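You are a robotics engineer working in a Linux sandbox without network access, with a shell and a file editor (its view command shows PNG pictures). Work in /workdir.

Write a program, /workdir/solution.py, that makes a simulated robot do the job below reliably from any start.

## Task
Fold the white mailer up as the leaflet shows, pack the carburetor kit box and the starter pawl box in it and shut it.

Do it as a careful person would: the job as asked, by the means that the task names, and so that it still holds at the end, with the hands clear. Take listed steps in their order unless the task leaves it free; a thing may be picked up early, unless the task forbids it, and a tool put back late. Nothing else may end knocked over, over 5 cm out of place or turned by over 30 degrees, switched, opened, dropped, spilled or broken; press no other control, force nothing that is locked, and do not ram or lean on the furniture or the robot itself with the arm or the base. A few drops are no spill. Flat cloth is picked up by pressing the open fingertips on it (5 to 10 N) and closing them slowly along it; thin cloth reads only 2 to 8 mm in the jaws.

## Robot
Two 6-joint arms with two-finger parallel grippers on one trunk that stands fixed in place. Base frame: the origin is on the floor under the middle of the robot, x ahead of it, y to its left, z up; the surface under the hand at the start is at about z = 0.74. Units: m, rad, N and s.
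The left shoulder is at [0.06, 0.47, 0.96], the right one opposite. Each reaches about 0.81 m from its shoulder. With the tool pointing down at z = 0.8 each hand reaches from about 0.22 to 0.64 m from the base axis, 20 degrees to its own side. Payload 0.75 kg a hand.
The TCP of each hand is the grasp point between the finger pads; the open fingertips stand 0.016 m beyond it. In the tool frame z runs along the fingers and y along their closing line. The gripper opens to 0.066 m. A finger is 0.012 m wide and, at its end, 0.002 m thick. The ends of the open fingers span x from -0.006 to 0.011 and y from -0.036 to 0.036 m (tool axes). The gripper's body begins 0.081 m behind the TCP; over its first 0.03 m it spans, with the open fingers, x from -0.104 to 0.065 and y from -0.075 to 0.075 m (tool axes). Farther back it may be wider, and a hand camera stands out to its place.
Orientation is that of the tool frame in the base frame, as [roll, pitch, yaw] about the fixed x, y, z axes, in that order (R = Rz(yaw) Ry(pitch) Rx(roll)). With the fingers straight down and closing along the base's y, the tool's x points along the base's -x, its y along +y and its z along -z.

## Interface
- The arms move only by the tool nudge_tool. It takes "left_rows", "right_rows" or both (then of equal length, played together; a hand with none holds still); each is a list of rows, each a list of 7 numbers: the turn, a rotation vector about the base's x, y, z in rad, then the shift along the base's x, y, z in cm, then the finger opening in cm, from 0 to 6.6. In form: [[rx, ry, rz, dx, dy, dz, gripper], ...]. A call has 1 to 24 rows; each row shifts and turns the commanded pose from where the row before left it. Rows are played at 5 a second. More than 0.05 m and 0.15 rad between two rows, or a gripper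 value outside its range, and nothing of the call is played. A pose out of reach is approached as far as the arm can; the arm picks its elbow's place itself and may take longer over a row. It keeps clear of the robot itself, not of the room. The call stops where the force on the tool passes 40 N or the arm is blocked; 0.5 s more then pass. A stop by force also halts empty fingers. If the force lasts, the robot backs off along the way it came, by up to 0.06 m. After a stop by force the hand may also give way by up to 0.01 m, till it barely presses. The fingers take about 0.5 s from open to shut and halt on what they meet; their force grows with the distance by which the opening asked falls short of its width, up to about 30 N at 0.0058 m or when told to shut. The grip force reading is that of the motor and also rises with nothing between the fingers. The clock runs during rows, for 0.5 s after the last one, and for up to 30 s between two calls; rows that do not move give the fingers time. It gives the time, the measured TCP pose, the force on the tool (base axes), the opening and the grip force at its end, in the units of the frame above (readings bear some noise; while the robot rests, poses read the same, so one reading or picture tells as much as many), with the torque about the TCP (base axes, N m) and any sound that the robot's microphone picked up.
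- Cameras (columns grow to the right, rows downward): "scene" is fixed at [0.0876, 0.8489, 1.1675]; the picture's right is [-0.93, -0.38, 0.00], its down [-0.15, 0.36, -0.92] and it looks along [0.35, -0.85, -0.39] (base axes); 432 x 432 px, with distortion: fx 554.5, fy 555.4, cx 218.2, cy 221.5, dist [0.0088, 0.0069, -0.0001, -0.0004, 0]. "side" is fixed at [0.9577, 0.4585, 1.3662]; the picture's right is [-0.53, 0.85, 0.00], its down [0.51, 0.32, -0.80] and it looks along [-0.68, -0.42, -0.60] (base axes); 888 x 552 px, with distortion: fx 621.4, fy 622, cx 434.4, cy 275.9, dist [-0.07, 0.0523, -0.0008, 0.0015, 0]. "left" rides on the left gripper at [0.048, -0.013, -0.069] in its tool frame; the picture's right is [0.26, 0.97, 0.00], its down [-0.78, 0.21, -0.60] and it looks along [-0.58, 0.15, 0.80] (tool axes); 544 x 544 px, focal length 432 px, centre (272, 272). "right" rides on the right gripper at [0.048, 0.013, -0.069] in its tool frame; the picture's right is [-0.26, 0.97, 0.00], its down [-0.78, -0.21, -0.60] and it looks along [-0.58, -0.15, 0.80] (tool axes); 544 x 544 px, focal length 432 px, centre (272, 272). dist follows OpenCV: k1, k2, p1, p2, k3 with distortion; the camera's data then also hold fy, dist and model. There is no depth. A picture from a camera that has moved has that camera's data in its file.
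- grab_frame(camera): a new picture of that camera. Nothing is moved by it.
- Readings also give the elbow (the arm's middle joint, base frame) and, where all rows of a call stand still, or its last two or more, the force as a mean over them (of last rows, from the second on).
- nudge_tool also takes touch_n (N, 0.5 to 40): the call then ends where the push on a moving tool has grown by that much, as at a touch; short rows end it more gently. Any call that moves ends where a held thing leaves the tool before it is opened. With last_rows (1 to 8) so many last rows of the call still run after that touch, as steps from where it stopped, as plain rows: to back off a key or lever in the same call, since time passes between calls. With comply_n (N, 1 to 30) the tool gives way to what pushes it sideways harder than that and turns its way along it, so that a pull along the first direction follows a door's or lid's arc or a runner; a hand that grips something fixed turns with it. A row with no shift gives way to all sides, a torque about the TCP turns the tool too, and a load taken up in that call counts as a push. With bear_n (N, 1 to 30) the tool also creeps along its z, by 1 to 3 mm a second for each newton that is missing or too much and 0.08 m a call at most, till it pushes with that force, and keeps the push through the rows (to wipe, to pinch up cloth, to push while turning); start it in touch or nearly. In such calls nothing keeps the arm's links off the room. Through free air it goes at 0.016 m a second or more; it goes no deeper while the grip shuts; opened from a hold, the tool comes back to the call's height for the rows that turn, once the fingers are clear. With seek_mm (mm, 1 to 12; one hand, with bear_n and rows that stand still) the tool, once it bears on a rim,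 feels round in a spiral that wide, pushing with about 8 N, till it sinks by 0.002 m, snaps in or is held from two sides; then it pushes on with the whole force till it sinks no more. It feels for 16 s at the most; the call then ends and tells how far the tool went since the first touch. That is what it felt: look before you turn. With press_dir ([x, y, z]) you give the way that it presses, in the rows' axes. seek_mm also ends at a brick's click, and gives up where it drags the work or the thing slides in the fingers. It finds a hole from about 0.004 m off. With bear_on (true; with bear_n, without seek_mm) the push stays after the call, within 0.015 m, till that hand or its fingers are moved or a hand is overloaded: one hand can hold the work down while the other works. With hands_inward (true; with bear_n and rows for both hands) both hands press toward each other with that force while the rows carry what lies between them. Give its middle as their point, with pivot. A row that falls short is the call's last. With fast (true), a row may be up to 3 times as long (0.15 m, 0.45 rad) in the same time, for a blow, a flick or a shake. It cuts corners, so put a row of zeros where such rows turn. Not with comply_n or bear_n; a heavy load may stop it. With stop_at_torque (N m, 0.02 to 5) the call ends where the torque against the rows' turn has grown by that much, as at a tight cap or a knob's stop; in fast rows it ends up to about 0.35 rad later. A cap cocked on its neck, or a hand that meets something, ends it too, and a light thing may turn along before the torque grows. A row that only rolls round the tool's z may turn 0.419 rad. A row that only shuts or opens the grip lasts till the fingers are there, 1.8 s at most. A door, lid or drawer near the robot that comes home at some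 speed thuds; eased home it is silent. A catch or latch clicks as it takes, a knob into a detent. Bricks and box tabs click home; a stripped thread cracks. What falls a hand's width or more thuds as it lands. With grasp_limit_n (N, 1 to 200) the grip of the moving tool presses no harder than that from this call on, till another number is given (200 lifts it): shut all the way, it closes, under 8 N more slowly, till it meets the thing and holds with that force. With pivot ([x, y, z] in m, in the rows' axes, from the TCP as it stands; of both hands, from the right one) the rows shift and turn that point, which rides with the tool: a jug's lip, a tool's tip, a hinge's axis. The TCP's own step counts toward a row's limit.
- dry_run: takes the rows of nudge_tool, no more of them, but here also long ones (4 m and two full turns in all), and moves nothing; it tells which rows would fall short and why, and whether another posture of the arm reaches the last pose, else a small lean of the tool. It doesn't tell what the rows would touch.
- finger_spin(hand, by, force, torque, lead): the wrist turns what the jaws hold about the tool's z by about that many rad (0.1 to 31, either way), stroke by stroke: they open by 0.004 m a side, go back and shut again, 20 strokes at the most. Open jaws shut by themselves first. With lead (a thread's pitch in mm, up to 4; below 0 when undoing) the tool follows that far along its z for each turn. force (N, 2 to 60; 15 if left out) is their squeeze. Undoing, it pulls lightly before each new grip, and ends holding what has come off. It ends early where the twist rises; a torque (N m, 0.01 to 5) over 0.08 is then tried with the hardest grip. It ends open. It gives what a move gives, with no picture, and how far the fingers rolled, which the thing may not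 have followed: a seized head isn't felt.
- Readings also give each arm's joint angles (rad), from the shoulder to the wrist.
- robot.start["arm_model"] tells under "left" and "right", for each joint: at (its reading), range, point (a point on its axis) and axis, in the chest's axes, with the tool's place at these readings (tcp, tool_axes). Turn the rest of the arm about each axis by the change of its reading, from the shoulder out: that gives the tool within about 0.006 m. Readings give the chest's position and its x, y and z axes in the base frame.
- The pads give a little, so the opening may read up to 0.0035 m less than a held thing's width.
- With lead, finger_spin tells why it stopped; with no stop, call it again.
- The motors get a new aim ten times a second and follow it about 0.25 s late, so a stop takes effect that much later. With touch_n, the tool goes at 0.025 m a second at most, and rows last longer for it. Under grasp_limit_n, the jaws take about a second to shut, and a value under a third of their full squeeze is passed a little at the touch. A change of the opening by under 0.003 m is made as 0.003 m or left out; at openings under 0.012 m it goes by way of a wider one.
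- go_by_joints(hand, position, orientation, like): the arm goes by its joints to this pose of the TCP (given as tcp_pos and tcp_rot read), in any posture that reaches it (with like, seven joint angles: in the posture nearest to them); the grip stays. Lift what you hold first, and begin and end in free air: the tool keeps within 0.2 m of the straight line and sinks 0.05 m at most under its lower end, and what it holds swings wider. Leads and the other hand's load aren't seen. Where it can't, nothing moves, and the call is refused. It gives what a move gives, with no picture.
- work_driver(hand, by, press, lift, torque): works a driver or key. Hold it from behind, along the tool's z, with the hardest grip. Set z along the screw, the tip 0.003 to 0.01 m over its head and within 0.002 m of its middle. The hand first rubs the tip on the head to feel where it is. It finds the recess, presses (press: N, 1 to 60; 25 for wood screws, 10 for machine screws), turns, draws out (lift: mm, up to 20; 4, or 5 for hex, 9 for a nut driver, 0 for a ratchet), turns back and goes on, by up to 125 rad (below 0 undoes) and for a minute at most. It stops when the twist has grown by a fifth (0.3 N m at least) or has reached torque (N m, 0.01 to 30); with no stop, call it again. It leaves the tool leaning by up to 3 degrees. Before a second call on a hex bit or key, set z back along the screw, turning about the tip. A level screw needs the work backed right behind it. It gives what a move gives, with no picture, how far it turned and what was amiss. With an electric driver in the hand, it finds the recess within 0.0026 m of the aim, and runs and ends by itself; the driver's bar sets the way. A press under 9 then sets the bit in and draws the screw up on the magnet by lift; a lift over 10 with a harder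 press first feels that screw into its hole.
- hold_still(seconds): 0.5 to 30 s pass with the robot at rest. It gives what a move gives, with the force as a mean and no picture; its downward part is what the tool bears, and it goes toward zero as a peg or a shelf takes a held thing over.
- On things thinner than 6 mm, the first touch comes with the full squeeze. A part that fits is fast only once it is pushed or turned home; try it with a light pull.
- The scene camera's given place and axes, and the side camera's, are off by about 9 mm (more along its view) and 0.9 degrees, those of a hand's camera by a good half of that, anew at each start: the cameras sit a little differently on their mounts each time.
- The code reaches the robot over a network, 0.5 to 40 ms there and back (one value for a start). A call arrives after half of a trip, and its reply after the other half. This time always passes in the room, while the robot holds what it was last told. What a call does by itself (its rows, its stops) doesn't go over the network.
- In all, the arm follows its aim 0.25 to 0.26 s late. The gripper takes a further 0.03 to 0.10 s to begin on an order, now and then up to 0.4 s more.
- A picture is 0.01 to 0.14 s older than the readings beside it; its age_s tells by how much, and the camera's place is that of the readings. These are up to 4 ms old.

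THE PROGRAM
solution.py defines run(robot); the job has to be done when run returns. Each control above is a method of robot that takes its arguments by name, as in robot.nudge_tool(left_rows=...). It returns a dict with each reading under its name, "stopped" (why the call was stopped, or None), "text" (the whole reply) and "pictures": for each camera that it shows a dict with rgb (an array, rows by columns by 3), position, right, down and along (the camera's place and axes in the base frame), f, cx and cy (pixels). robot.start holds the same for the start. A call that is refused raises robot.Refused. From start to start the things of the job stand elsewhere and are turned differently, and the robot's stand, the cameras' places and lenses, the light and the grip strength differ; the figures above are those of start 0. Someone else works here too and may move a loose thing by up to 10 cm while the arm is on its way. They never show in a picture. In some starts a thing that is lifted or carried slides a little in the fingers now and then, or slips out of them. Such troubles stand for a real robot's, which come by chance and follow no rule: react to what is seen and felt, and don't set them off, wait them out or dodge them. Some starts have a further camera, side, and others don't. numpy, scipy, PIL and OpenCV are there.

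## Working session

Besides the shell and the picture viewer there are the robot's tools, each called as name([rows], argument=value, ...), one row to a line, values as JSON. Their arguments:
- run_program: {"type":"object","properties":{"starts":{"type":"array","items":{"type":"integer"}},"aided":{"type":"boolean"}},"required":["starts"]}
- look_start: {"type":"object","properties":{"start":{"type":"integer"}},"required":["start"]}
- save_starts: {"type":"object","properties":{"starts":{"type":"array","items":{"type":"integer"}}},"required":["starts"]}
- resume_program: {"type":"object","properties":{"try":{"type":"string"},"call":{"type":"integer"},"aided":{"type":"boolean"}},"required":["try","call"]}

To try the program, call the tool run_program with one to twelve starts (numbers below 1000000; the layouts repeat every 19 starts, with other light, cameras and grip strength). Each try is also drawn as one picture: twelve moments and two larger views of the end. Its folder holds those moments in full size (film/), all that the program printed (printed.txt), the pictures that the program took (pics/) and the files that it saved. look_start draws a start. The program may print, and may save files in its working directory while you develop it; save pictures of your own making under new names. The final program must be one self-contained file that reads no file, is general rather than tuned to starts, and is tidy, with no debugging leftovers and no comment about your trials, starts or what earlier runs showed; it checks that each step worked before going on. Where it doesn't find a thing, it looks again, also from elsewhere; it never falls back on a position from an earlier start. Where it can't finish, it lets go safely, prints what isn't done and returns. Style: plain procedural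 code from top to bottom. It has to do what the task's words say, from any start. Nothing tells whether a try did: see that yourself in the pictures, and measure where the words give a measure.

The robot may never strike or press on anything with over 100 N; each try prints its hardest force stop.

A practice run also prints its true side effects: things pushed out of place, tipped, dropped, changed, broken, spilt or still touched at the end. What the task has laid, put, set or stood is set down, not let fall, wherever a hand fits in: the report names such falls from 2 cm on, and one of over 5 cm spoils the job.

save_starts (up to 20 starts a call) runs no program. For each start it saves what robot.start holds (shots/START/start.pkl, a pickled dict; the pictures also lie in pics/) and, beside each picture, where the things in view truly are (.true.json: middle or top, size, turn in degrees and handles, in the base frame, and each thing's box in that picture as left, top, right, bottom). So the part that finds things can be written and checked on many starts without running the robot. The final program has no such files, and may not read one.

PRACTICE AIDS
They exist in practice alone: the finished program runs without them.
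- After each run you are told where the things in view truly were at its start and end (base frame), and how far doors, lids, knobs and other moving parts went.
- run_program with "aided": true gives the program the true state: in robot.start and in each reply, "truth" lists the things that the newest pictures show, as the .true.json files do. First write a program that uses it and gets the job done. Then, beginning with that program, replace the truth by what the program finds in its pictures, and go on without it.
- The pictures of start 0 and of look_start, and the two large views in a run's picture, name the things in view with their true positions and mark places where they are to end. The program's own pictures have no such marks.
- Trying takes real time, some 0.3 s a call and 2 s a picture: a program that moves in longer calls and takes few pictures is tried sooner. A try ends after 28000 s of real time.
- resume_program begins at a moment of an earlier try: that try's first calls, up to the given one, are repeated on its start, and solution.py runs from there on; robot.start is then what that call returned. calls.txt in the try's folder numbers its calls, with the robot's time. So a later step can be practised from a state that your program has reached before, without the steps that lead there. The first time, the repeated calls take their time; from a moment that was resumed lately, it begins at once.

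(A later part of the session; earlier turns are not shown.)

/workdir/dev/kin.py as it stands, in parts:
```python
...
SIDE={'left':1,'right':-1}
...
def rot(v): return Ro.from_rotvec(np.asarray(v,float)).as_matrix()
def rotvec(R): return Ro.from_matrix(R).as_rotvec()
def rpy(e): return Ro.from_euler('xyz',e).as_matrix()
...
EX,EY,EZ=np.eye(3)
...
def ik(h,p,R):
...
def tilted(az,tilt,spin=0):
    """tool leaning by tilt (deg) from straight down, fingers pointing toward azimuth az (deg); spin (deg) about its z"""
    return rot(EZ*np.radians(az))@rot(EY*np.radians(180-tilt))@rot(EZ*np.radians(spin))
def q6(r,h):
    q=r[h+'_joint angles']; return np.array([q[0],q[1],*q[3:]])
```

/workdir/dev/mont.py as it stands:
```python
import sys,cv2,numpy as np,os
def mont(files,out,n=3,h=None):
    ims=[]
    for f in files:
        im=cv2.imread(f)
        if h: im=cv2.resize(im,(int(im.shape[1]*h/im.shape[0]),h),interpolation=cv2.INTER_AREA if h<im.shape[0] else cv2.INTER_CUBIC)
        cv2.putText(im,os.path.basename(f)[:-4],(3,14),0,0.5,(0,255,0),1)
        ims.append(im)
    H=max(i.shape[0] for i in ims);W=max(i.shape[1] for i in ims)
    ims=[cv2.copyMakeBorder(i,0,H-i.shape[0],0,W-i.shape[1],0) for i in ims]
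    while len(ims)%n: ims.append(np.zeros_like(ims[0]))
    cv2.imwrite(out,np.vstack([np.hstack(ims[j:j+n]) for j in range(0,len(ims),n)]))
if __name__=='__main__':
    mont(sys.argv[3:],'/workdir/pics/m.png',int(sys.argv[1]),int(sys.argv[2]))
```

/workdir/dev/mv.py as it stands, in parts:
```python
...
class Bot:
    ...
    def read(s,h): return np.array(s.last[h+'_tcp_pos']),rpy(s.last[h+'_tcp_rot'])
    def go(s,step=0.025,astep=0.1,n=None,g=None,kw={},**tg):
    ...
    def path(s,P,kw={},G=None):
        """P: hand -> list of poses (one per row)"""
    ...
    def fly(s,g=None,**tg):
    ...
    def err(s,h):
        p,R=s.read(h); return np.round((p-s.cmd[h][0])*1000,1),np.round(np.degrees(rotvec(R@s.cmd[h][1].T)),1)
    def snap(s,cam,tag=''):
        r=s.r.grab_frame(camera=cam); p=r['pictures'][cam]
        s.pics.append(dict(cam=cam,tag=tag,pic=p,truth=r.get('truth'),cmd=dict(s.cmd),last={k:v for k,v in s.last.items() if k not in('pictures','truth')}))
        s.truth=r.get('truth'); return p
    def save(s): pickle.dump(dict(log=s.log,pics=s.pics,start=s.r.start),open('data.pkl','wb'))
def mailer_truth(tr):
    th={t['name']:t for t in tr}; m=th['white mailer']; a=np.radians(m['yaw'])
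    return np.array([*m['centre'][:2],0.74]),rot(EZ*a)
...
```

View /workdir/pics/m.png

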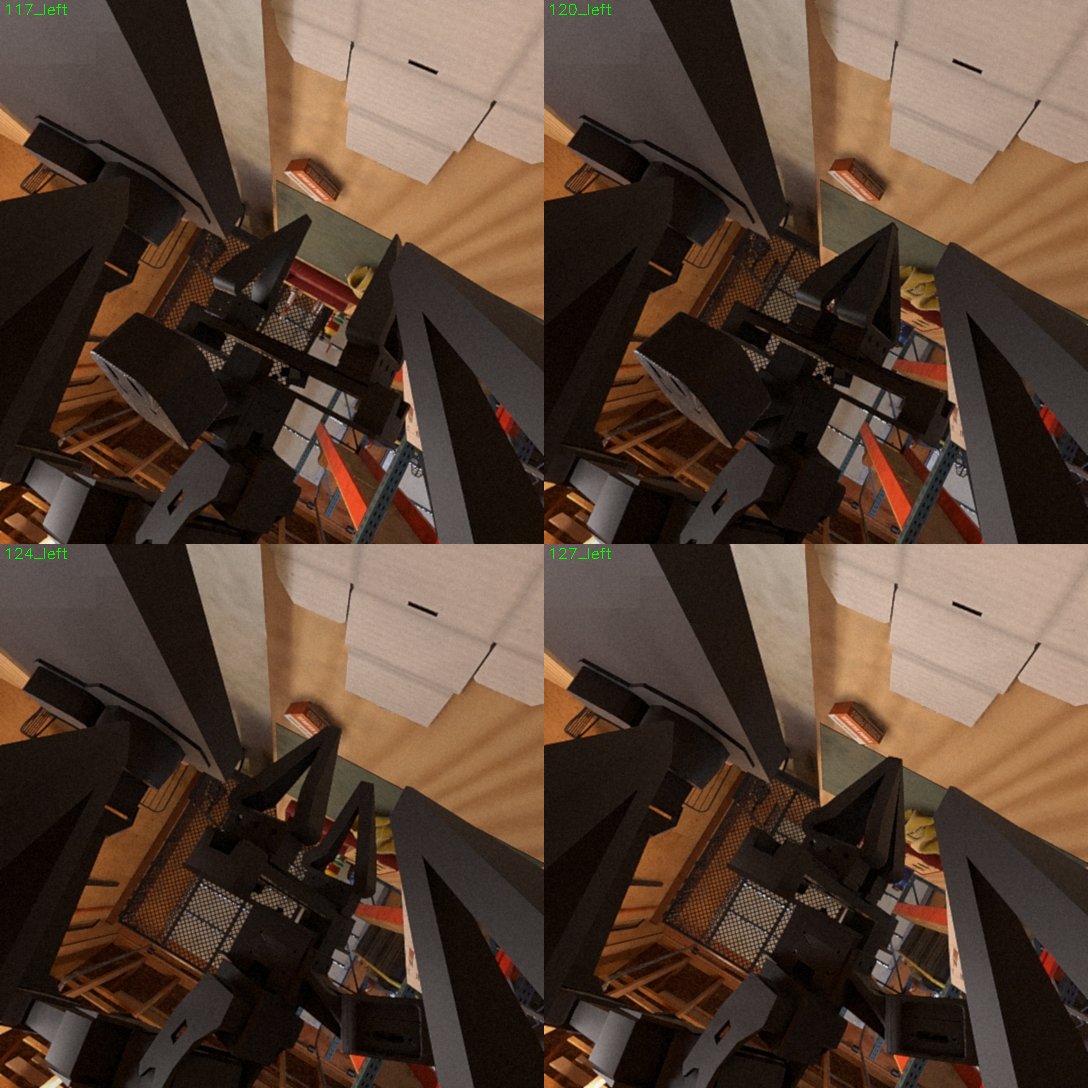

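```bash
cd /workdir; cat > dev/model.py <<'EOF'
from kin import *
import cv2
from scipy.optimize import least_squares
from scipy.ndimage import map_coordinates
TABLE=0.74
CARD=0.0028
def mirror(pts,sx=1,sy=1):
    pts=[(x*sx,y*sy) for x,y in pts]
    return pts if sx*sy>0 else pts[::-1]
# name: (parent, hinge point, hinge axis, outline counter-clockwise); mm on the flat blank
PANELS={'base':(None,(0,0),(1,0),[(-88.2,-51.5),(88.2,-51.5),(88.2,51.5),(-88.2,51.5)]),
 'front':('base',(0,-51.5),(-1,0),[(-85,-120.5),(-10,-120.5),(-7,-113.8),(0,-111),(7,-113.8),(10,-120.5),(85,-120.5),(85,-51.5),(-85,-51.5)]),
 'back':('base',(0,51.5),(1,0),[(-85,51.5),(85,51.5),(85,120.7),(-85,120.7)]),
 'lid':('back',(0,120.7),(1,0),[(-77,120.7),(77,120.7),(77,220.1),(-77,220.1)]),
 'flap':('lid',(0,220.1),(1,0),[(-72,220.1),(72,220.1),(70,262),(67.5,272),(60,279.5),(50,282),(-50,282),(-60,279.5),(-67.5,272),(-70,262)])}
EAR=[(85,55),(128,55),(131.5,58.5),(131.5,102.5),(107,117.5),(85,118.7)]
for n,s in (('L',-1),('R',1)):
    PANELS['fear'+n]=('front',(85*s,0),(0,-s),mirror(EAR,s,-1))
    PANELS['bear'+n]=('back',(85*s,0),(0,-s),mirror(EAR,s))
    PANELS['outer'+n]=('base',(88.2*s,0),(0,-s),mirror([(88.2,-53),(157.3,-53),(157.3,53),(88.2,53)],s))
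    PANELS['top'+n]=('outer'+n,(157.3*s,0),(0,-s),mirror([(157.3,-49.5),(164.1,-49.3),(164.1,49.3),(157.3,49.5)],s))
    PANELS['inner'+n]=('top'+n,(164.1*s,0),(0,-s),mirror([(164.1,-49.3),(231.5,-46.2),(231.5,-9),(234.3,-8),(234.3,8),(231.5,9),(231.5,46.2),(164.1,49.3)],s))
    PANELS['wing'+n]=('lid',(77*s,0),(0,-s),mirror([(77,123),(86,124),(96,127.5),(108,134),(122,146.5),(136,164.5),(136,191.5),(77,213.5)],s))
NAMES=list(PANELS)
TRUTHNAME={'front wall':'front','back wall':'back','lid':'lid','tuck flap':'flap'}
for n,w in(('L','left'),('R','right')):
    TRUTHNAME.update({w+' front ear':'fear'+n,w+' back ear':'bear'+n,w+' outer wall':'outer'+n,w+' wall top':'top'+n,w+' inner wall':'inner'+n,w+' lid wing':'wing'+n})
def frames(pose,ang):
    """each panel's (R,t): flat blank coordinates (m, z=0 mid card) -> base frame; ang in degrees"""
    F={'base':(rot(EZ*pose[2]),np.array([pose[0],pose[1],TABLE+CARD/2]))}
    for n in NAMES[1:]:
        par,pt,ax,_=PANELS[n]; R0,t0=F[par]
        pt=np.array([*pt,0])/1000; R=rot(np.array([*ax,0])*np.radians(ang.get(n,0)))
        F[n]=(R0@R,t0+R0@(pt-R@pt))
    return F
def flat_edge_points(step=8):
    P=[];N=[]
    polys={n:np.array(PANELS[n][3],'f4') for n in NAMES}
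    for n,poly in polys.items():
        for a,b in zip(poly,np.roll(poly,-1,0)):
            L=np.linalg.norm(b-a); d=(b-a)/L; nr=np.array([d[1],-d[0]]); k=max(int(L/step),1)
            for t in (np.arange(k)+.5)/k:
                p=a+(b-a)*t; o=p+nr*5
                if L>3 and all(cv2.pointPolygonTest(q,(float(o[0]),float(o[1])),False)<0 for q in polys.values()):
                    P.append(p);N.append(nr)
    return np.array(P)/1000,np.array(N)
def cam_of(pic): return np.array(pic['position'],float),Ro.from_matrix(np.c_[pic['right'],pic['down'],pic['along']]).as_matrix()
def project(P,cam,pic):
    Q=(P-cam[0])@cam[1]; z=np.maximum(Q[...,2],1e-3); x,y=Q[...,0]/z,Q[...,1]/z
    if 'dist' in pic:
        k1,k2,p1,p2,k3=pic['dist']; r=np.minimum(x*x+y*y,1.2); m=1+k1*r+k2*r*r+k3*r**3
        x,y=x*m+2*p1*x*y+p2*(r+2*x*x),y*m+p1*(r+2*y*y)+2*p2*x*y
    return np.stack([x*pic['f']+pic['cx']-.5,y*pic.get('fy',pic['f'])+pic['cy']-.5],-1)
def sample(im,uv): return map_coordinates(im,[uv[...,1],uv[...,0]],order=1,mode='nearest')
def fit_flat_cam(pic,pose,cam,ranges=(45,30,20,12,8,5,4,3),dbg=None):
    rgb=pic['rgb'].astype('f4'); im=cv2.GaussianBlur(np.log(rgb[...,2]+8),(0,0),0.8); dark=cv2.dilate((rgb.max(2)<62).astype('u1'),np.ones((7,7)))
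    P2,N2=flat_edge_points(5); R,t=frames(pose,{})['base']
    P=np.c_[P2,np.full(len(P2),CARD/2)]@R.T+t; N=np.c_[N2,0*N2[:,0]]@R.T
    x=np.zeros(6); mk=lambda x:(cam[0]+x[:3],rot(x[3:])@cam[1])
    for r in ranges:
        c=mk(x); uv=project(P,c,pic); tg=project(P+np.cross(EZ,N)*1e-3,c,pic)-uv; o=project(P+N*1e-3,c,pic)-uv
        n=np.c_[tg[:,1],-tg[:,0]]; n/=np.linalg.norm(n,axis=1)[:,None]+1e-9; n*=np.sign((n*o).sum(1))[:,None]
        s=np.arange(-r-2,r+2.1,0.5); U=uv[:,None]+n[:,None]*s[None,:,None]
        v=sample(im,U); g=v[:,:-4]-v[:,4:]; g[sample(dark,U)[:,2:-2]>0]=0
        k=np.argmax(g*(1-0.3*np.abs(s[2:-2])/(r+2)),1); i=np.arange(len(k)); k=np.clip(k,1,g.shape[1]-2)
        den=g[i,k-1]-2*g[i,k]+g[i,k+1]; off=s[2:-2][k]+0.25*np.clip((g[i,k-1]-g[i,k+1])/np.where(den<-1e-6,den,-1),-1,1)
        ok=(g[i,k]>0.15)&(uv.min(1)>4)&(uv.max(1)<540)&(sample(dark,uv)==0)
        if r<6: ok&=((P-c[0])*N).sum(1)>0
        if ok.sum()<10: return None
        tgt=uv+n*off[:,None]
        f=lambda x:np.r_[((project(P[ok],mk(x),pic)-tgt[ok])*n[ok]).sum(1)/max(r/6,0.5),x[:3]/0.015,x[3:]/0.08]
        sol=least_squares(f,x,loss='cauchy',x_scale=[.01]*3+[.03]*3); x=sol.x
    if dbg is not None: dbg.update(uv=project(P,mk(x),pic),tgt=tgt,ok=ok,res=sol.fun[:-6]*max(r/6,0.5),P2=P2,N2=N2,cov=np.linalg.inv(sol.jac.T@sol.jac))
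    return mk(x)
EOF
cat > dev/cal1.py <<'EOF'
import sys; sys.path.insert(0,'/workdir/dev')
from model import *
import pickle
run=sys.argv[1]
D=pickle.load(open(f'/workdir/runs/{run}/data.pkl','rb'))
th={t['name']:t for t in D['start']['truth']}
m=th['white mailer']; pose=[*m['centre'][:2],np.radians(m['yaw'])]
out=[];ims=[];E={}
for e in D['pics']:
    if e['tag']: continue
    pic=e['pic'];h=e['cam'];cam=cam_of(pic);d={}
    c0=cam if h not in E else (cam[0]+cam[1]@E[h][0],cam[1]@E[h][1])
    c=fit_flat_cam(pic,pose,c0,dbg=d)
    if c is None: print('fail');continue
    fr=(np.abs(d['res'])<1).mean()
    if fr>0.7: E[h]=(cam[1].T@(c[0]-cam[0]),cam[1].T@c[1]); out.append(dict(h=h,c=c,cam=cam,q=q6(e['last'],h),last=e['last'],cov=d['cov'],pic=pic))
    T=rpy(e['last'][h+'_tcp_rot'])
    print(h,d['ok'].sum(),round(fr,2),'world',np.round((c[0]-cam[0])*1000,1),np.round(np.degrees(rotvec(c[1]@cam[1].T)),1),'tool',np.round(T.T@(c[0]-cam[0])*1000,1),np.round(T.T@np.degrees(rotvec(c[1]@cam[1].T)),1))
    im=pic['rgb'][...,::-1].copy()
    for u in d['uv']: cv2.circle(im,(int(u[0]+.5),int(u[1]+.5)),1,(0,255,0),-1)
    ims.append(im)
pickle.dump((pose,out),open(f'/workdir/runs/{run}/fits.pkl','wb'))
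cv2.imwrite('/workdir/pics/m.png',np.vstack([np.hstack(ims[j:j+3]) for j in (0,25)]))
EOF
python3 dev/cal1.py 005_start15
```

```text
left 81 0.93 world [5.6 6.3 3.7] [ 3.5 -1.4 -6. ] tool [ 8.3  1.  -3.7] [1.1 3.2 6.3]
left 69 0.94 world [6.3 8.6 0.6] [ 3.3 -1.3 -6.8] tool [ 7.3  7.8 -0.9] [-1.9  3.2  6.7]
left 92 0.93 world [-3.7  8.9 -2.9] [ 3.6 -2.1 -7.8] tool [6.9 7.3 1.1] [-3.6  1.   8. ]
left 96 0.93 world [-4.1  7.7 -3.5] [ 3.4 -2.4 -7.2] tool [6.6 6.3 2.2] [-4.2  0.9  7.1]
left 95 0.99 world [-4.   8.8 -2.9] [ 3.2 -2.6 -7.3] tool [8.1 6.  0.6] [-3.7  1.9  7.3]
left 64 0.94 world [7.2 6.2 6.9] [ 4.2 -1.2 -7.1] tool [ 6.6  6.9 -6.8] [-0.9  4.1  7.1]
left 85 0.92 world [-7.6  4.7 -8.7] [ 3.9 -2.8 -7.7] tool [6.7 8.7 6. ] [-3.4 -0.4  8.4]
left 94 0.94 world [-5.6  5.8 -5.9] [ 4.1 -2.4 -7.3] tool [6.  6.7 4.5] [-3.8 -0.8  7.8]
left 101 0.86 world [-6.5  8.5 -4.3] [ 3.6 -2.7 -7.4] tool [8.7 7.3 2.1] [-3.9  0.5  7.7]
left 57 0.91 world [ 4.3 11.9 -0.6] [ 3.2 -2.4 -6.7] tool [10.2  7.5  0.8] [-3.1  2.   6.8]
left 26 0.77 world [ 5.1 10.4  2.6] [ 3.2 -1.9 -8.2] tool [ 8.9  7.4 -2.5] [-2.6  2.7  8.2]
left 122 0.93 world [ 5.3 10.5  3.3] [ 3.9 -1.5 -7.4] tool [ 7.1  9.5 -3. ] [-2.7  2.3  7.7]
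left 67 0.93 world [-8.  -0.7 -6.2] [ 4.7 -2.1 -6.3] tool [6.7 6.4 4.2] [-1.2 -3.2  7.4]
left 56 0.98 world [12.   6.3  3.5] [ 3. -2. -7.] tool [12.1  5.6 -4.3] [0.7 3.6 7. ]
left 81 0.98 world [-10.1   7.6  -6. ] [ 2.3 -3.  -8.1] tool [10.3  9.3  1.5] [-3.   2.2  8.2]
left 62 0.98 world [ 6.2 12.6  0.3] [ 2.8 -2.  -7.2] tool [11.4  8.2 -0.7] [-2.4  2.7  7.1]
left 89 0.97 world [10.   4.3  4.2] [ 3.4 -1.7 -7.4] tool [ 8.5  6.7 -4.1] [0.5 3.5 7.6]
left 119 0.97 world [ 2.1 10.2 -1.1] [ 3.2 -2.  -6.7] tool [ 7.1  7.7 -0.8] [-3.1  2.8  6.5]
left 81 0.95 world [ 0.8 13.4 -0.2] [ 3.3 -2.4 -6.8] tool [10.2  8.8 -0. ] [-3.8  1.1  6.9]
left 115 0.9 world [ 6.1 11.6  0.4] [ 3.  -1.9 -7.3] tool [10.2  8.2 -1.3] [-2.1  3.   7.2]
left 65 0.94 world [-9.7  2.7 -3.6] [ 4.  -1.8 -7.4] tool [8.3 6.1 2.6] [-3.3 -1.7  7.8]
left 99 0.88 world [-5.6  4.8 -6.7] [ 3.9 -2.2 -5.8] tool [4.9 5.8 6.5] [-3.2 -2.9  6. ]
right 96 0.91 world [ 1.5 -4.2  4.2] [-2.8  1.1  1. ] tool [ 1.9 -3.8 -4.4] [ 1.2  2.9 -0.9]
right 30 0.97 world [12.8 -7.5  4.8] [-3.   1.   1.5] tool [14.7  0.9 -5.1] [-3.2  0.4 -1.4]
right 49 0.98 world [ 6.  -2.3  0.3] [-2.4  1.3  1.2] tool [ 6.1  1.7 -1. ] [-2.6 -1.2 -0.9]
right 182 0.97 world [ 4.  -7.5  3.1] [-2.6  1.4  0.8] tool [ 7.8 -3.4 -3. ] [-1.6  2.4 -0.9]
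right 68 0.93 world [ 4.4 -5.3  5.4] [-2.8  0.5  0.9] tool [ 6.7  1.5 -5.5] [-2.5  1.4 -0.8]
right 63 0.87 world [ 5.9  2.3 -0.7] [-3.   0.8  0.3] tool [-2.1  5.9  1.3] [ 2.6 -1.6 -0.6]
right 82 0.85 world [ 4.  -4.8 -0.3] [-2.6  0.4  1.1] tool [-3.6 -5.1  0.3] [ 2.5  0.7 -1.1]
right 94 0.95 world [ 1.1 -4.3  5.5] [-3.2  1.1  0.8] tool [ 3.4 -2.6 -5.6] [ 0.3  3.3 -0.7]
right 71 0.87 world [ 4.6 -5.6  2.9] [-2.6  0.9  0.8] tool [ 6.7  2.  -3.3] [-2.7  0.8 -0.6]
right 48 1.0 world [  7.3 -10.6   5.9] [-2.9  0.2  1.2] tool [12.9  0.4 -5.8] [-1.9  2.2 -1.3]
right 46 0.93 world [  2.  -10.4   6.9] [-2.6 -0.2 -0. ] tool [ 6.   8.6 -7. ] [-2.3  1.3  0.1]
right 65 0.85 world [ 5.6 -6.5  2.2] [-2.6  0.7  0.7] tool [ 8.3  2.  -2.3] [-2.6  0.9 -0.7]
right 89 0.98 world [ 4.8 -7.1  2.5] [-2.5  1.3  1. ] tool [ 7.7 -3.6 -3. ] [-1.8  2.3 -0.8]
right 110 0.85 world [-0.4 -2.5  0.2] [-1.7  1.3  2.3] tool [ 1.  -1.9 -1.4] [ 1.4  2.6 -1.1]
right 82 0.93 world [ 0.5 -1.9 -1.4] [-2.1  1.1  1.9] tool [-1.3 -2.   0.5] [ 2.4  1.  -1.5]
right 85 0.95 world [ 4.  -9.1  4.9] [-2.8  0.9  0.9] tool [ 8.3 -5.5 -5. ] [-0.4  2.9 -0.8]
right 83 0.95 world [  3.8 -10.4   3.8] [-2.7  0.4  0.9] tool [ 9.3 -6.2 -3.5] [ 0.2  2.6 -1.1]
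right 142 0.95 world [ 4.2 -9.2  2.9] [-2.5  1.1  1.2] tool [ 8.1 -6.  -3.1] [-0.6  2.7 -1.1]
right 110 0.95 world [ 0.4 -3.1  3. ] [-2.5  1.6  1.4] tool [ 1.2 -2.  -3.6] [ 1.   2.9 -0.8]
right 96 0.89 world [ 1.  -4.3  3. ] [-2.7  1.1  1.2] tool [ 1.6 -3.6 -3.5] [ 1.4  2.7 -1. ]
right 35 0.77 world [ -2.2 -26.4  -4.7] [ 1.7 -1.2 -1.3] tool [ 3.6 26.4  3.7] [2.  0.9 1.1]
right 131 0.92 world [  5.8 -10.4   3.3] [-2.7  0.8  0.9] tool [11.6 -2.7 -2.9] [-1.6  2.2 -1.3]
```

```bash
cd /workdir; cat > dev/cal2.py <<'EOF'
import sys; sys.path.insert(0,'/workdir/dev')
from model import *
import pickle
np.set_printoptions(suppress=True,linewidth=200)
run=sys.argv[1]
pose,F=pickle.load(open(f'/workdir/runs/{run}/fits.pkl','rb'))
F=[f for f in F if f['cov'][0,0]<0.003**2]
def grav(h,q):
    p,R,ax,pts=fk(h,q,True)
    ms=[(1,0.8,(pts[1]+2*pts[2])/3),(2,0.75,(pts[2]+pts[4])/2),(5,0.75,p-0.11*R[:,2]-0.012*R[:,0])]
    return np.array([sum(np.dot(np.cross(c-pts[j],[0,0,-9.81*m]),ax[j]) for k,m,c in ms if k>=j) for j in range(6)])
def true_cam(f,x,mode):
    h=f['h'];q=f['q'];p,R=fk(h,q)
    dq=x[:6].copy()
    if mode>0: dq+=x[12:18]*f['g']
    p2,R2=fk(h,q+dq)
    dR=R2@R.T
    cp=p2+dR@(f['cam'][0]-p)+R2@x[6:9]; cR=R2@rot(x[9:12])@R2.T@dR@f['cam'][1]
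    return cp,cR,p2,R2
for f in F: f['g']=grav(f['h'],f['q'])
for mode in (0,1):
    def res(X):
        out=[]
        dp=X[36:39]
        for f in F:
            x=X[:18] if f['h']=='left' else X[18:36]
            cp,cR,_,_=true_cam(f,x,mode)
            Rz=rot(EZ*dp[2]); o=np.r_[pose[:2],0]
            mp=o+Rz@(f['c'][0]-o)+np.r_[dp[:2],0]; mR=Rz@f['c'][1]
            e=np.r_[cp-mp,rotvec(cR@mR.T)]
            out.append(np.linalg.solve(np.linalg.cholesky(f['cov']+np.diag([3e-4**2]*3+[1e-3**2]*3)),e))
            f['e']=e; f['tcp']=e[:3]+np.cross(e[3:],true_cam(f,x,mode)[2]-cp)
        pr=np.r_[[0.02]*3,[0.06]*3,[0.004]*3,[0.02]*3,[0.01]*3,[0.05]*3]
        return np.r_[np.concatenate(out),X[:18]/pr,X[18:36]/pr,X[36:]/[0.0004,0.0004,0.005]]
    s=least_squares(res,np.zeros(39),loss='soft_l1'); res(s.x)
    for h,x in (('left',s.x[:18]),('right',s.x[18:36])):
        print(h,'dq',np.degrees(x[:6]).round(2),'cam',(x[6:9]*1e3).round(1),np.degrees(x[9:12]).round(2),'sag',np.degrees(x[12:]).round(2))
        E=np.array([np.r_[f['tcp']*1e3,np.degrees(f['e'][3:])] for f in F if f['h']==h]); print(len(E),'tcp res sd',E.std(0).round(2),'mad',np.median(np.abs(E),0).round(2))
    print(s.x[36:],s.cost)
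for f in F: print(f['h'],(f['tcp']*1e3).round(1),np.degrees(f['e'][3:]).round(1),f['q'].round(2),f['g'].round(2))
EOF
python3 dev/cal2.py 005_start15
```

```text
left dq [ 1.23  0.68 -0.35 -3.22  1.85 -4.31] cam [ 7.5 -2.1 -3.2] [-0.56 -0.16  0.39] sag [ 0.  0. -0. -0.  0. -0.]
22 tcp res sd [1.26 1.1  1.43 0.24 0.22 0.21] mad [0.68 1.02 0.88 0.16 0.1  0.12]
right dq [ 0.31  0.15  0.03 -1.09  2.45  0.04] cam [ 3.4  2.1 -2.4] [-0.03  0.09 -0.04] sag [-0.  0. -0. -0. -0. -0.]
20 tcp res sd [1.18 1.65 1.37 0.18 0.32 0.21] mad [0.8  1.3  0.71 0.13 0.14 0.11]
[-0.00863244 -0.00038907 -0.00252508] 205.41134450372175
left dq [ 1.15  1.31 -1.22 -3.22  1.84 -4.44] cam [ 7.6 -2.1 -4. ] [-0.55 -0.14  0.37] sag [-0.   -0.07  0.24 -0.02 -0.3   1.02]
22 tcp res sd [1.26 1.07 1.39 0.23 0.21 0.21] mad [0.69 0.89 1.04 0.15 0.09 0.11]
right dq [ 0.25  0.5  -0.52 -1.08  2.45 -0.04] cam [ 3.5  2.  -3. ] [-0.02  0.1  -0.02] sag [-0.   -0.03  0.14 -0.09 -0.3  -1.16]
20 tcp res sd [1.22 1.69 1.32 0.18 0.32 0.21] mad [0.81 1.26 0.66 0.13 0.12 0.12]
[-0.00782905 -0.00038893 -0.00264386] 198.93161855099902
left [ 4.6 -1.6 -1.3] [ 0.1  0.5 -0.6] [ 0.73  0.64  1.19  0.    1.23 -1.49] [ 0.    7.8   3.26 -0.09  0.06 -0.01]
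left [-1.2  1.4  1.2] [ 0.2 -0.1  0.2] [ 0.86  0.83  1.    0.03  1.32 -0.55] [ 0.    8.5   3.27 -0.06  0.07  0.  ]
left [-0.5  0.2  0.1] [-0.1 -0.  -0. ] [0.98 0.49 1.71 0.19 0.79 0.47] [ 0.    6.74  2.86 -0.03  0.17  0.02]
left [0.1 1.2 0.2] [-0.1  0.  -0.1] [0.96 0.49 1.5  0.25 1.04 0.47] [ 0.    7.05  3.18 -0.09  0.14  0.02]
left [ 0.8  1.4 -0.7] [-0.3 -0.  -0.3] [0.96 0.49 1.59 0.36 0.92 0.21] [ 0.    6.97  3.08 -0.13  0.15  0.03]
left [ 0.7  1.4 -3.4] [-0.7  0.1 -0.1] [ 0.83  0.62  1.4  -0.01  1.1  -0.79] [ 0.    7.51  3.04 -0.05  0.07 -0.  ]
left [-1.4 -0.2  2.9] [0.  0.3 0.1] [0.98 0.37 1.81 0.26 0.64 0.96] [ 0.    6.24  2.97 -0.02  0.24  0.03]
left [-0.6  0.2  1.5] [ 0.   0.2 -0. ] [1.   0.43 1.64 0.1  0.89 0.92] [0.   6.66 3.08 0.02 0.17 0.02]
left [ 1.  -0.  -0.1] [-0.1  0.  -0.1] [1.04 0.51 1.6  0.23 0.83 0.63] [ 0.    7.01  3.06 -0.04  0.2   0.02]
left [-0.5 -0.5  1.5] [ 0.4 -0.   0. ] [ 1.14  0.87  0.99 -0.04  1.25 -0.13] [ 0.    8.63  3.27  0.01  0.1  -0.  ]
left [ 1.   0.  -0.3] [0.1 0.6 0.5] [ 0.93  0.55  1.65 -0.01  0.95 -0.4 ] [ 0.    6.89  2.76 -0.02  0.08 -0.  ]
left [-0.1 -0.1 -1.3] [-0.1 -0.2 -0. ] [ 1.02  0.37  1.78 -0.08  0.95 -0.06] [ 0.    6.17  2.89  0.03  0.12 -0.01]
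left [ 0.6 -1.5  0.4] [0.3 0.1 0.3] [ 1.1   0.83  1.02 -0.18  1.1   1.95] [0.   8.51 3.29 0.18 0.09 0.02]
left [-0.9 -0.8 -1.5] [-0.2  0.1  0.2] [ 1.01  0.9   0.95  0.06  1.26 -1.24] [ 0.    8.66  3.22 -0.12  0.04  0.  ]
left [ 0.1 -1.   0.9] [0.1 0.1 0.2] [0.82 0.45 1.79 0.81 0.66 0.17] [ 0.    6.56  2.89 -0.18  0.1   0.05]
left [-0.5 -1.5  0.9] [ 0.3 -0.   0.1] [ 1.05  0.78  1.2   0.05  1.17 -0.37] [ 0.    8.18  3.11 -0.05  0.08  0.  ]
left [ 1.9  1.3 -1.2] [-0.2  0.5  0. ] [ 0.86  0.4   1.69  0.02  1.   -1.24] [ 0.    6.36  2.94 -0.08  0.07 -0.  ]
left [-0.1  0.5 -0.3] [ 0.  -0.2 -0. ] [ 0.88  0.52  1.27  0.21  1.31 -0.12] [ 0.    7.38  3.34 -0.13  0.11  0.02]
left [-0.  -2.  -0.4] [ 0.2 -0.1  0.2] [ 1.18  0.86  1.01 -0.    1.25  0.26] [0.   8.58 3.27 0.02 0.1  0.  ]
left [ 0.3 -0.8  0.6] [0.2 0.1 0.1] [ 0.96  0.53  1.45  0.08  1.15 -0.45] [ 0.    7.2   3.13 -0.08  0.09  0.01]
left [ 1.4  0.1 -1.2] [ 0.1 -0.1  0.2] [0.99 0.75 1.27 0.07 0.96 1.28] [0.   8.06 3.11 0.04 0.13 0.02]
left [-0.9 -1.7  2.3] [0.2 0.2 0. ] [ 1.17  0.85  0.78 -0.04  1.5   1.36] [0.   8.61 3.33 0.11 0.03 0.  ]
right [ 0.2 -1.1 -0.7] [ 0.2 -0.1  0.1] [0.88 0.43 1.72 0.05 0.98 0.06] [ 0.    6.46  2.86 -0.02  0.09  0.  ]
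right [ 1.2 -1.6 -0.4] [ 0.1  0.2 -0.1] [ 0.62  0.66  1.27  0.14  1.2  -2.48] [ 0.    7.65  3.04 -0.13 -0.07 -0.01]
right [0.2 0.5 0.3] [-0.1 -0.  -0. ] [ 0.72  0.15  1.75 -0.03  1.2  -0.95] [ 0.    5.28  3.22 -0.05  0.08 -0.  ]
right [ 1.5 -0.8 -2.3] [ 0.1  0.6 -0.1] [ 0.76  0.59  1.36  0.02  1.23 -1.69] [ 0.    7.37  3.04 -0.09 -0.04  0.  ]
right [-1.4 -2.4 -0.4] [ 0.2 -0.4  0.4] [ 1.02  0.66  1.38 -0.09  1.05  1.92] [0.   7.59 2.96 0.12 0.   0.01]
right [-2.5  1.   1.2] [-0.1  0.  -0.1] [ 1.08  0.64  1.45 -0.01  1.02  1.  ] [0.   7.47 2.94 0.07 0.07 0.  ]
right [ 0.8 -1.3 -1.5] [0.5 0.  0.3] [ 0.85  0.67  1.4   0.04  1.08 -0.31] [ 0.    7.63  2.99 -0.04  0.08  0.  ]
right [ 1.5 -0.7 -0.6] [0.  0.3 0.1] [ 0.75  0.81  1.04  0.06  1.32 -1.79] [ 0.    8.31  3.14 -0.12 -0.04  0.  ]
right [-1.   3.  -2.5] [ 0.1  0.3 -0.3] [ 1.02  0.71  1.38 -0.02  1.03 -1.18] [ 0.    7.74  2.94 -0.06  0.05 -0.  ]
right [ 3.3  3.7 -4.2] [-0.1  1.1  0.6] [ 0.83  0.86  0.87  0.02  1.42 -1.89] [ 0.    8.55  3.24 -0.09 -0.03  0.  ]
right [ 0.9 -0.2 -0.1] [-0.1  0.2  0.1] [ 0.83  0.59  1.26  0.01  1.26 -1.72] [ 0.    7.52  3.2  -0.09  0.01 -0.  ]
right [-0.8 -0.1  0.7] [-0.1 -0.2 -0.1] [ 0.78  0.68  1.17  0.06  1.28 -0.97] [ 0.    7.94  3.23 -0.1   0.05  0.  ]
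right [-0.7 -1.2  1.6] [0.1 0.2 0. ] [0.75 0.44 1.69 0.64 0.85 0.12] [ 0.    6.69  3.05 -0.21  0.11  0.05]
right [-0.9  0.3  0.5] [-0.1  0.  -0.2] [0.9  0.44 1.73 0.32 0.56 1.07] [ 0.    6.68  3.02 -0.02  0.28  0.04]
right [-0.4  1.8 -1.1] [-0.  -0.2 -0. ] [ 0.98  0.67  1.24  0.02  1.25 -0.42] [ 0.    7.85  3.2  -0.05  0.07  0.  ]
right [-0.   2.4 -0.4] [-0.2 -0.1 -0.1] [ 1.08  0.56  1.54 -0.07  1.02 -0.23] [ 0.    7.15  2.97  0.02  0.1  -0.01]
right [-0.3  1.6  0.9] [-0.2 -0.1 -0.2] [ 0.85  0.13  1.94  0.02  1.06 -0.52] [ 0.    4.96  2.99 -0.05  0.08  0.  ]
right [ 0.4 -1.7 -0.3] [ 0.2 -0.   0.2] [ 0.74  0.26  1.82  0.26  0.98 -0.01] [ 0.    5.74  3.04 -0.11  0.13  0.02]
right [ 0.  -1.  -0.5] [ 0.2 -0.   0.1] [0.9  0.42 1.72 0.12 0.92 0.17] [ 0.    6.48  2.93 -0.04  0.14  0.01]
right [ 0.   2.3 -0.2] [-0.1  0.  -0.2] [ 0.9   0.06  2.09 -0.11  0.87 -0.92] [ 0.    4.45  2.9  -0.02  0.13 -0.01]
```

```bash
cd /workdir; cat > solution.py <<'EOF'
import sys
sys.path.insert(0,'/workdir/dev')
from mv import *
def run(robot):
    b=Bot(robot); c,M=mailer_truth(robot.start['truth'])
    park={h:(np.array([0.3,0.36*SIDE[h],1.0]),tilted(-20*SIDE[h],0)) for h in SIDE}
    b.fly(**park)
    for h in SIDE:
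        s=SIDE[h]
        P=c+M@[-0.02*s,0.04,0.06]
        b.fly(**{h:(P,tilted(-10*s,0))})
        for g in (6.6,5.5,4.4,3.3,2.2,1.1,0):
            b.go(n=4,g={h:g},**{h:b.cmd[h]}); b.snap(h,'finger')
        # press on the card, then shear
        P=c+M@[-0.02*s,0.0,0.05]; R=tilted(-10*s,0)
        b.fly(**{h:(P,R)})
        for k in range(14):
            P=P-EZ*0.005
            r=b.go(n=3,**{h:(P,R)}); b.pr(h,round(P[2],3),b.read(h)[0],*b.err(h),r[h+'_wrist_force'],r[h+'_torque'],q6(r,h)-ik(h,P,R))
        b.snap(h,'press')
        for d in (EX,-EX,-EX,EX,EY,-EY,-EY,EY):
            P=P+d*0.015
            r=b.go(n=4,**{h:(P,R)}); b.pr(h,P,b.read(h)[0],*b.err(h),r[h+'_wrist_force'],q6(r,h)-ik(h,P,R),[t['centre'] for t in r['truth'] if t['name']=='white mailer'])
        b.go(**{h:(P+EZ*0.1,R)})
        b.fly(**park)
    b.save()
EOF
```

```text
(no output)
```

run_program(starts=[15], aided=true)

```text
start 15: the program ran to its end; ended at 97 s after 83 calls; force stops 6, the hardest at 40 N; side effects: none; picture: runs/006_start15/film.png
truly, at the start (base frame, m): white mailer middle [0.347, -0.027, 0.741], turned -86.0 degrees; carburetor kit box middle [0.329, 0.338, 0.749], turned 42.0 degrees; white mailer inside top [0.351, -0.026, 0.743], turned -86.0 degrees; starter pawl box middle [0.292, -0.367, 0.75], turned -39.0 degrees; white mailer right wall top middle [0.358, -0.187, 0.741], turned to -0.0 degrees (shut 90.0, open 0.0); white mailer right outer wall middle [0.356, -0.149, 0.741], turned to -0.0 degrees (shut 90.0, open 0.0); white mailer right inner wall middle [0.361, -0.224, 0.741], turned to -0.0 degrees (shut 90.0, open 0.0); white mailer right back ear middle [0.439, -0.128, 0.741], turned to 0.0 degrees (shut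 90.0, open 0.0); white mailer right front ear middle [0.27, -0.14, 0.741], turned to -0.0 degrees (shut 90.0, open 0.0); white mailer right lid wing middle [0.523, -0.117, 0.741], turned to 0.0 degrees (shut 90.0, open 0.0); white mailer left wall top middle [0.335, 0.134, 0.741], turned to -0.0 degrees (shut 90.0, open 0.0); white mailer left inner wall middle [0.333, 0.171, 0.741], turned to -0.0 degrees (shut 90.0, open 0.0); white mailer left outer wall middle [0.338, 0.096, 0.741], turned to -0.0 degrees (shut 90.0, open 0.0); white mailer back wall middle [0.433, -0.02, 0.741], turned to -0.0 degrees (shut 90.0, open 0.0); white mailer left front ear middle [0.255, 0.075, 0.741], turned to -0.0 degrees (shut 90.0, open 0.0); white mailer front wall middle [0.261, -0.033, 0.741], turned to 0.0 degrees (shut 90.0, open 0.0)
truly, at the end (base frame, m): white mailer middle [0.361, -0.034, 0.742], turned -85.0 degrees; carburetor kit box middle [0.329, 0.338, 0.749], turned 42.0 degrees; white mailer inside top [0.365, -0.033, 0.743], turned -85.0 degrees; starter pawl box middle [0.292, -0.367, 0.75], turned -39.0 degrees; white mailer right inner wall middle [0.377, -0.231, 0.742], turned to 0.0 degrees (shut 90.0, open 0.0); white mailer right wall top middle [0.374, -0.194, 0.742], turned to -0.0 degrees (shut 90.0, open 0.0); white mailer left inner wall middle [0.345, 0.163, 0.742], turned to -0.0 degrees (shut 90.0, open 0.0); white mailer right front ear middle [0.285, -0.148, 0.742], turned to 0.0 degrees (shut 90.0, open 0.0); white mailer right outer wall middle [0.371, -0.156, 0.742], turned to 0.0 degrees (shut 90.0, open 0.0); white mailer left wall top middle [0.348, 0.127, 0.742], turned to -0.0 degrees (shut 90.0, open 0.0); white mailer right back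 ear middle [0.454, -0.134, 0.742], turned to 0.1 degrees (shut 90.0, open 0.0); white mailer left outer wall middle [0.351, 0.089, 0.742], turned to 0.0 degrees (shut 90.0, open 0.0); white mailer left front ear middle [0.268, 0.067, 0.742], turned to 0.0 degrees (shut 90.0, open 0.0); white mailer left back ear middle [0.437, 0.08, 0.742], turned to 0.0 degrees (shut 90.0, open 0.0); white mailer front wall middle [0.276, -0.041, 0.742], turned to 0.1 degrees (shut 90.0, open 0.0); yellow towel middle [0.474, -0.665, 0.763], its own corners [[0.461, -0.653, 0.743], [0.436, -0.766, 0.772], [0.4, -0.726, 0.756], [0.578, -0.612, 0.745]], 23% lying open
truly, parts that move: white mailer right wall top turns from 90 (shut) to 0 (open) degrees: -0 at the start, -0 to -0 on the way, -0 at the end; white mailer right outer wall turns from 90 (shut) to 0 (open) degrees: -0 at the start, -0 to 0.1 on the way, 0 at the end; white mailer right inner wall turns from 90 (shut) to 0 (open) degrees: -0 at the start, -0 to -0 on the way, 0 at the end; white mailer right back ear turns from 90 (shut) to 0 (open) degrees: 0 at the start, 0 to 0.1 on the way, 0.1 at the end; white mailer right front ear turns from 90 (shut) to 0 (open) degrees: -0 at the start, -0 to -0 on the way, 0 at the end; white mailer right lid wing turns from 90 (shut) to 0 (open) degrees: 0 at the start, 0 to 0 on the way, 0 at the end; white mailer left wall top turns from 90 (shut) to 0 (open) degrees: -0 at the start, -0 to -0 on the way, -0 at the end; white mailer left inner wall turns from 90 (shut) to 0 (open) degrees: -0 at the start, -0 to -0 on the way, -0 at the end
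```

```bash
cd /workdir; cat runs/006_start15/log.txt | grep -v '^right\|^STOP.*right' | tr -d ' ' | cut -c1-200; cd runs/006_start15/pics; python3 ../../../dev/mont.py 4 0 $(ls *_left.png | sed -n '2p;4p;6p;8p')
```

```text
left0.785[0.3421,-0.0013,0.7743][-3.5,5.7,-10.7][0.5,0.6,-0.3][5.1,-8.6,-2.2][0.01,0.09,-0.08][-0.0013,0.0033,0.0345,0.005,-0.0244,-0.0108]
left0.78[0.3424,-0.0015,0.7737][-3.2,5.5,-6.3][0.4,0.5,-0.3][-0.8,1.7,0.1][0.03,0.07,-0.04][-0.0013,-0.0058,0.0348,0.005,-0.0196,-0.0108]
left0.775[0.3437,-0.0036,0.7736][-1.9,3.4,-1.4][-0.1,0.1,-0.3][-0.1,-0.4,1.2][0.02,0.07,-0.05][-0.0013,-0.0142,0.0336,0.005,-0.023,-0.0108]
left0.77[0.344,-0.0041,0.7716][-1.6,2.9,1.6][-0.4,-0.0,-0.3][-1.6,3.0,2.2][-0.01,0.08,-0.08][-0.0013,-0.0197,0.0346,0.005,-0.0205,-0.0108]
left0.765[0.344,-0.0045,0.7666][-1.6,2.5,1.6][-0.5,-0.0,-0.3][-0.3,1.9,2.1][0.01,0.11,-0.03][-0.0013,-0.0194,0.0341,0.005,-0.0233,-0.0088]
left0.76[0.3442,-0.0048,0.762][-1.4,2.2,2.0][-0.5,-0.1,-0.3][-1.2,1.6,3.2][0.02,0.1,-0.07][-0.0013,-0.0204,0.0339,0.005,-0.0232,-0.0088]
left0.755[0.3442,-0.0048,0.7619][-1.4,2.2,6.9][-0.5,-0.1,-0.3][-5.6,7.8,10.9][0.13,0.16,-0.09][-0.0013,-0.0295,0.0362,0.003,-0.0143,-0.0088]
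left0.75[0.3444,-0.0052,0.7618][-1.2,1.8,11.8][-0.6,-0.2,-0.3][-5.0,8.7,16.6][0.32,0.24,-0.1][-0.0013,-0.0387,0.0347,0.003,-0.0066,-0.0088]
left0.745[0.3451,-0.0064,0.7619][-0.5,0.6,16.9][-0.9,-0.4,-0.3][-5.3,7.9,19.3][0.34,0.29,-0.12][-0.0013,-0.0462,0.0317,0.003,-0.0041,-0.0088]
left0.74[0.3456,-0.0071,0.7621][-0.0,-0.1,22.1][-1.1,-0.5,-0.3][-7.6,11.6,23.4][0.45,0.37,-0.09][-0.0013,-0.0558,0.033,0.003,0.0032,-0.0088]
left0.735[0.3467,-0.0092,0.7624][1.1,-2.2,27.4][-1.6,-0.8,-0.3][-8.5,13.3,28.0][0.43,0.35,-0.14][-0.0013,-0.0637,0.0337,0.003,0.0003,-0.0088]
left0.73[0.3477,-0.0108,0.7623][2.1,-3.8,32.3][-1.9,-1.0,-0.3][-7.8,14.7,30.6][0.56,0.42,-0.15][-0.0013,-0.0717,0.0298,0.003,0.0052,-0.0088]
left0.725[0.3486,-0.0121,0.7622][3.0,-5.1,37.2][-2.2,-1.2,-0.3][-7.9,14.1,36.2][0.67,0.53,-0.16][-0.0013,-0.0808,0.0293,0.003,0.008,-0.0088]
STOPstoppedinrow2(lefthand):theforceonthetoolpasseditslimitat40N(thereadingsarefromafterthestop);thecommandedposeisnowthemeasuredone[]
left0.72[0.3501,-0.0122,0.763][0.0,0.0,0.0][0.0,0.0,0.0][-0.6,0.9,-0.4][-0.08,0.04,-0.02][-0.0033,-0.0922,0.0321,0.002,0.0155,-0.0088]
STOPstoppedinrow4(lefthand):theforceonthetoolpasseditslimitat40N(thereadingsarefromafterthestop);thecommandedposeisnowthemeasuredone[]
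left[0.3606,-0.007,0.72][0.3587,-0.0243,0.7628][0.0,0.0,0.0][0.0,0.0,0.0][2.6,-4.0,1.5][0.0165,-0.0712,-0.0051,0.009,0.0197,-0.001][[0.36,-0.049,0.741]]
left[0.3456,-0.007,0.72][0.3589,-0.025,0.7626][13.3,-18.0,42.6][-3.6,-2.4,-0.6][0.1,1.6,28.4][-0.0033,-0.0492,-0.0539,-0.002,0.0275,-0.0118][[0.36,-0.049,0.741]]
left[0.3306,-0.007,0.72][0.3585,-0.0246,0.763][27.9,-17.6,43.0][-4.8,-3.5,0.5][9.2,-9.6,23.1][-0.0238,-0.0459,-0.0591,-0.012,0.0034,-0.0113][[0.36,-0.049,0.741]]
left[0.3456,-0.007,0.72][0.3587,-0.0247,0.7627][13.1,-17.7,42.7][-3.8,-2.8,0.3][-4.4,7.5,25.6][-0.0013,-0.0572,-0.0339,-0.009,0.0095,0.0072][[0.36,-0.049,0.741]]
left[0.3456,0.008,0.72][0.3575,-0.0209,0.763][11.9,-28.9,43.0][-5.5,-3.5,-0.3][7.6,-13.7,21.4][0.0088,-0.0497,-0.0555,-0.002,-0.0084,0.0034][[0.359,-0.047,0.741]]
left[0.3456,-0.007,0.72][0.3577,-0.0223,0.7626][12.1,-15.3,42.6][-3.6,-2.4,-0.4][-6.0,10.4,28.1][-0.0033,-0.0612,-0.0269,-0.002,0.0135,-0.0108][[0.359,-0.047,0.741]]
left[0.3456,-0.022,0.72][0.3614,-0.0304,0.7624][15.8,-8.4,42.4][-2.6,-2.0,-0.0][-8.4,18.7,30.6][-0.0139,-0.0592,-0.0273,-0.007,0.0309,-0.0134][[0.363,-0.054,0.741]]
left[0.3456,-0.007,0.72][0.3612,-0.0296,0.7629][15.6,-22.6,42.9][-4.5,-3.2,-0.0][6.1,-8.2,23.4][-0.0013,-0.0452,-0.0589,-0.007,0.0085,0.0002][[0.363,-0.055,0.741]]
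```

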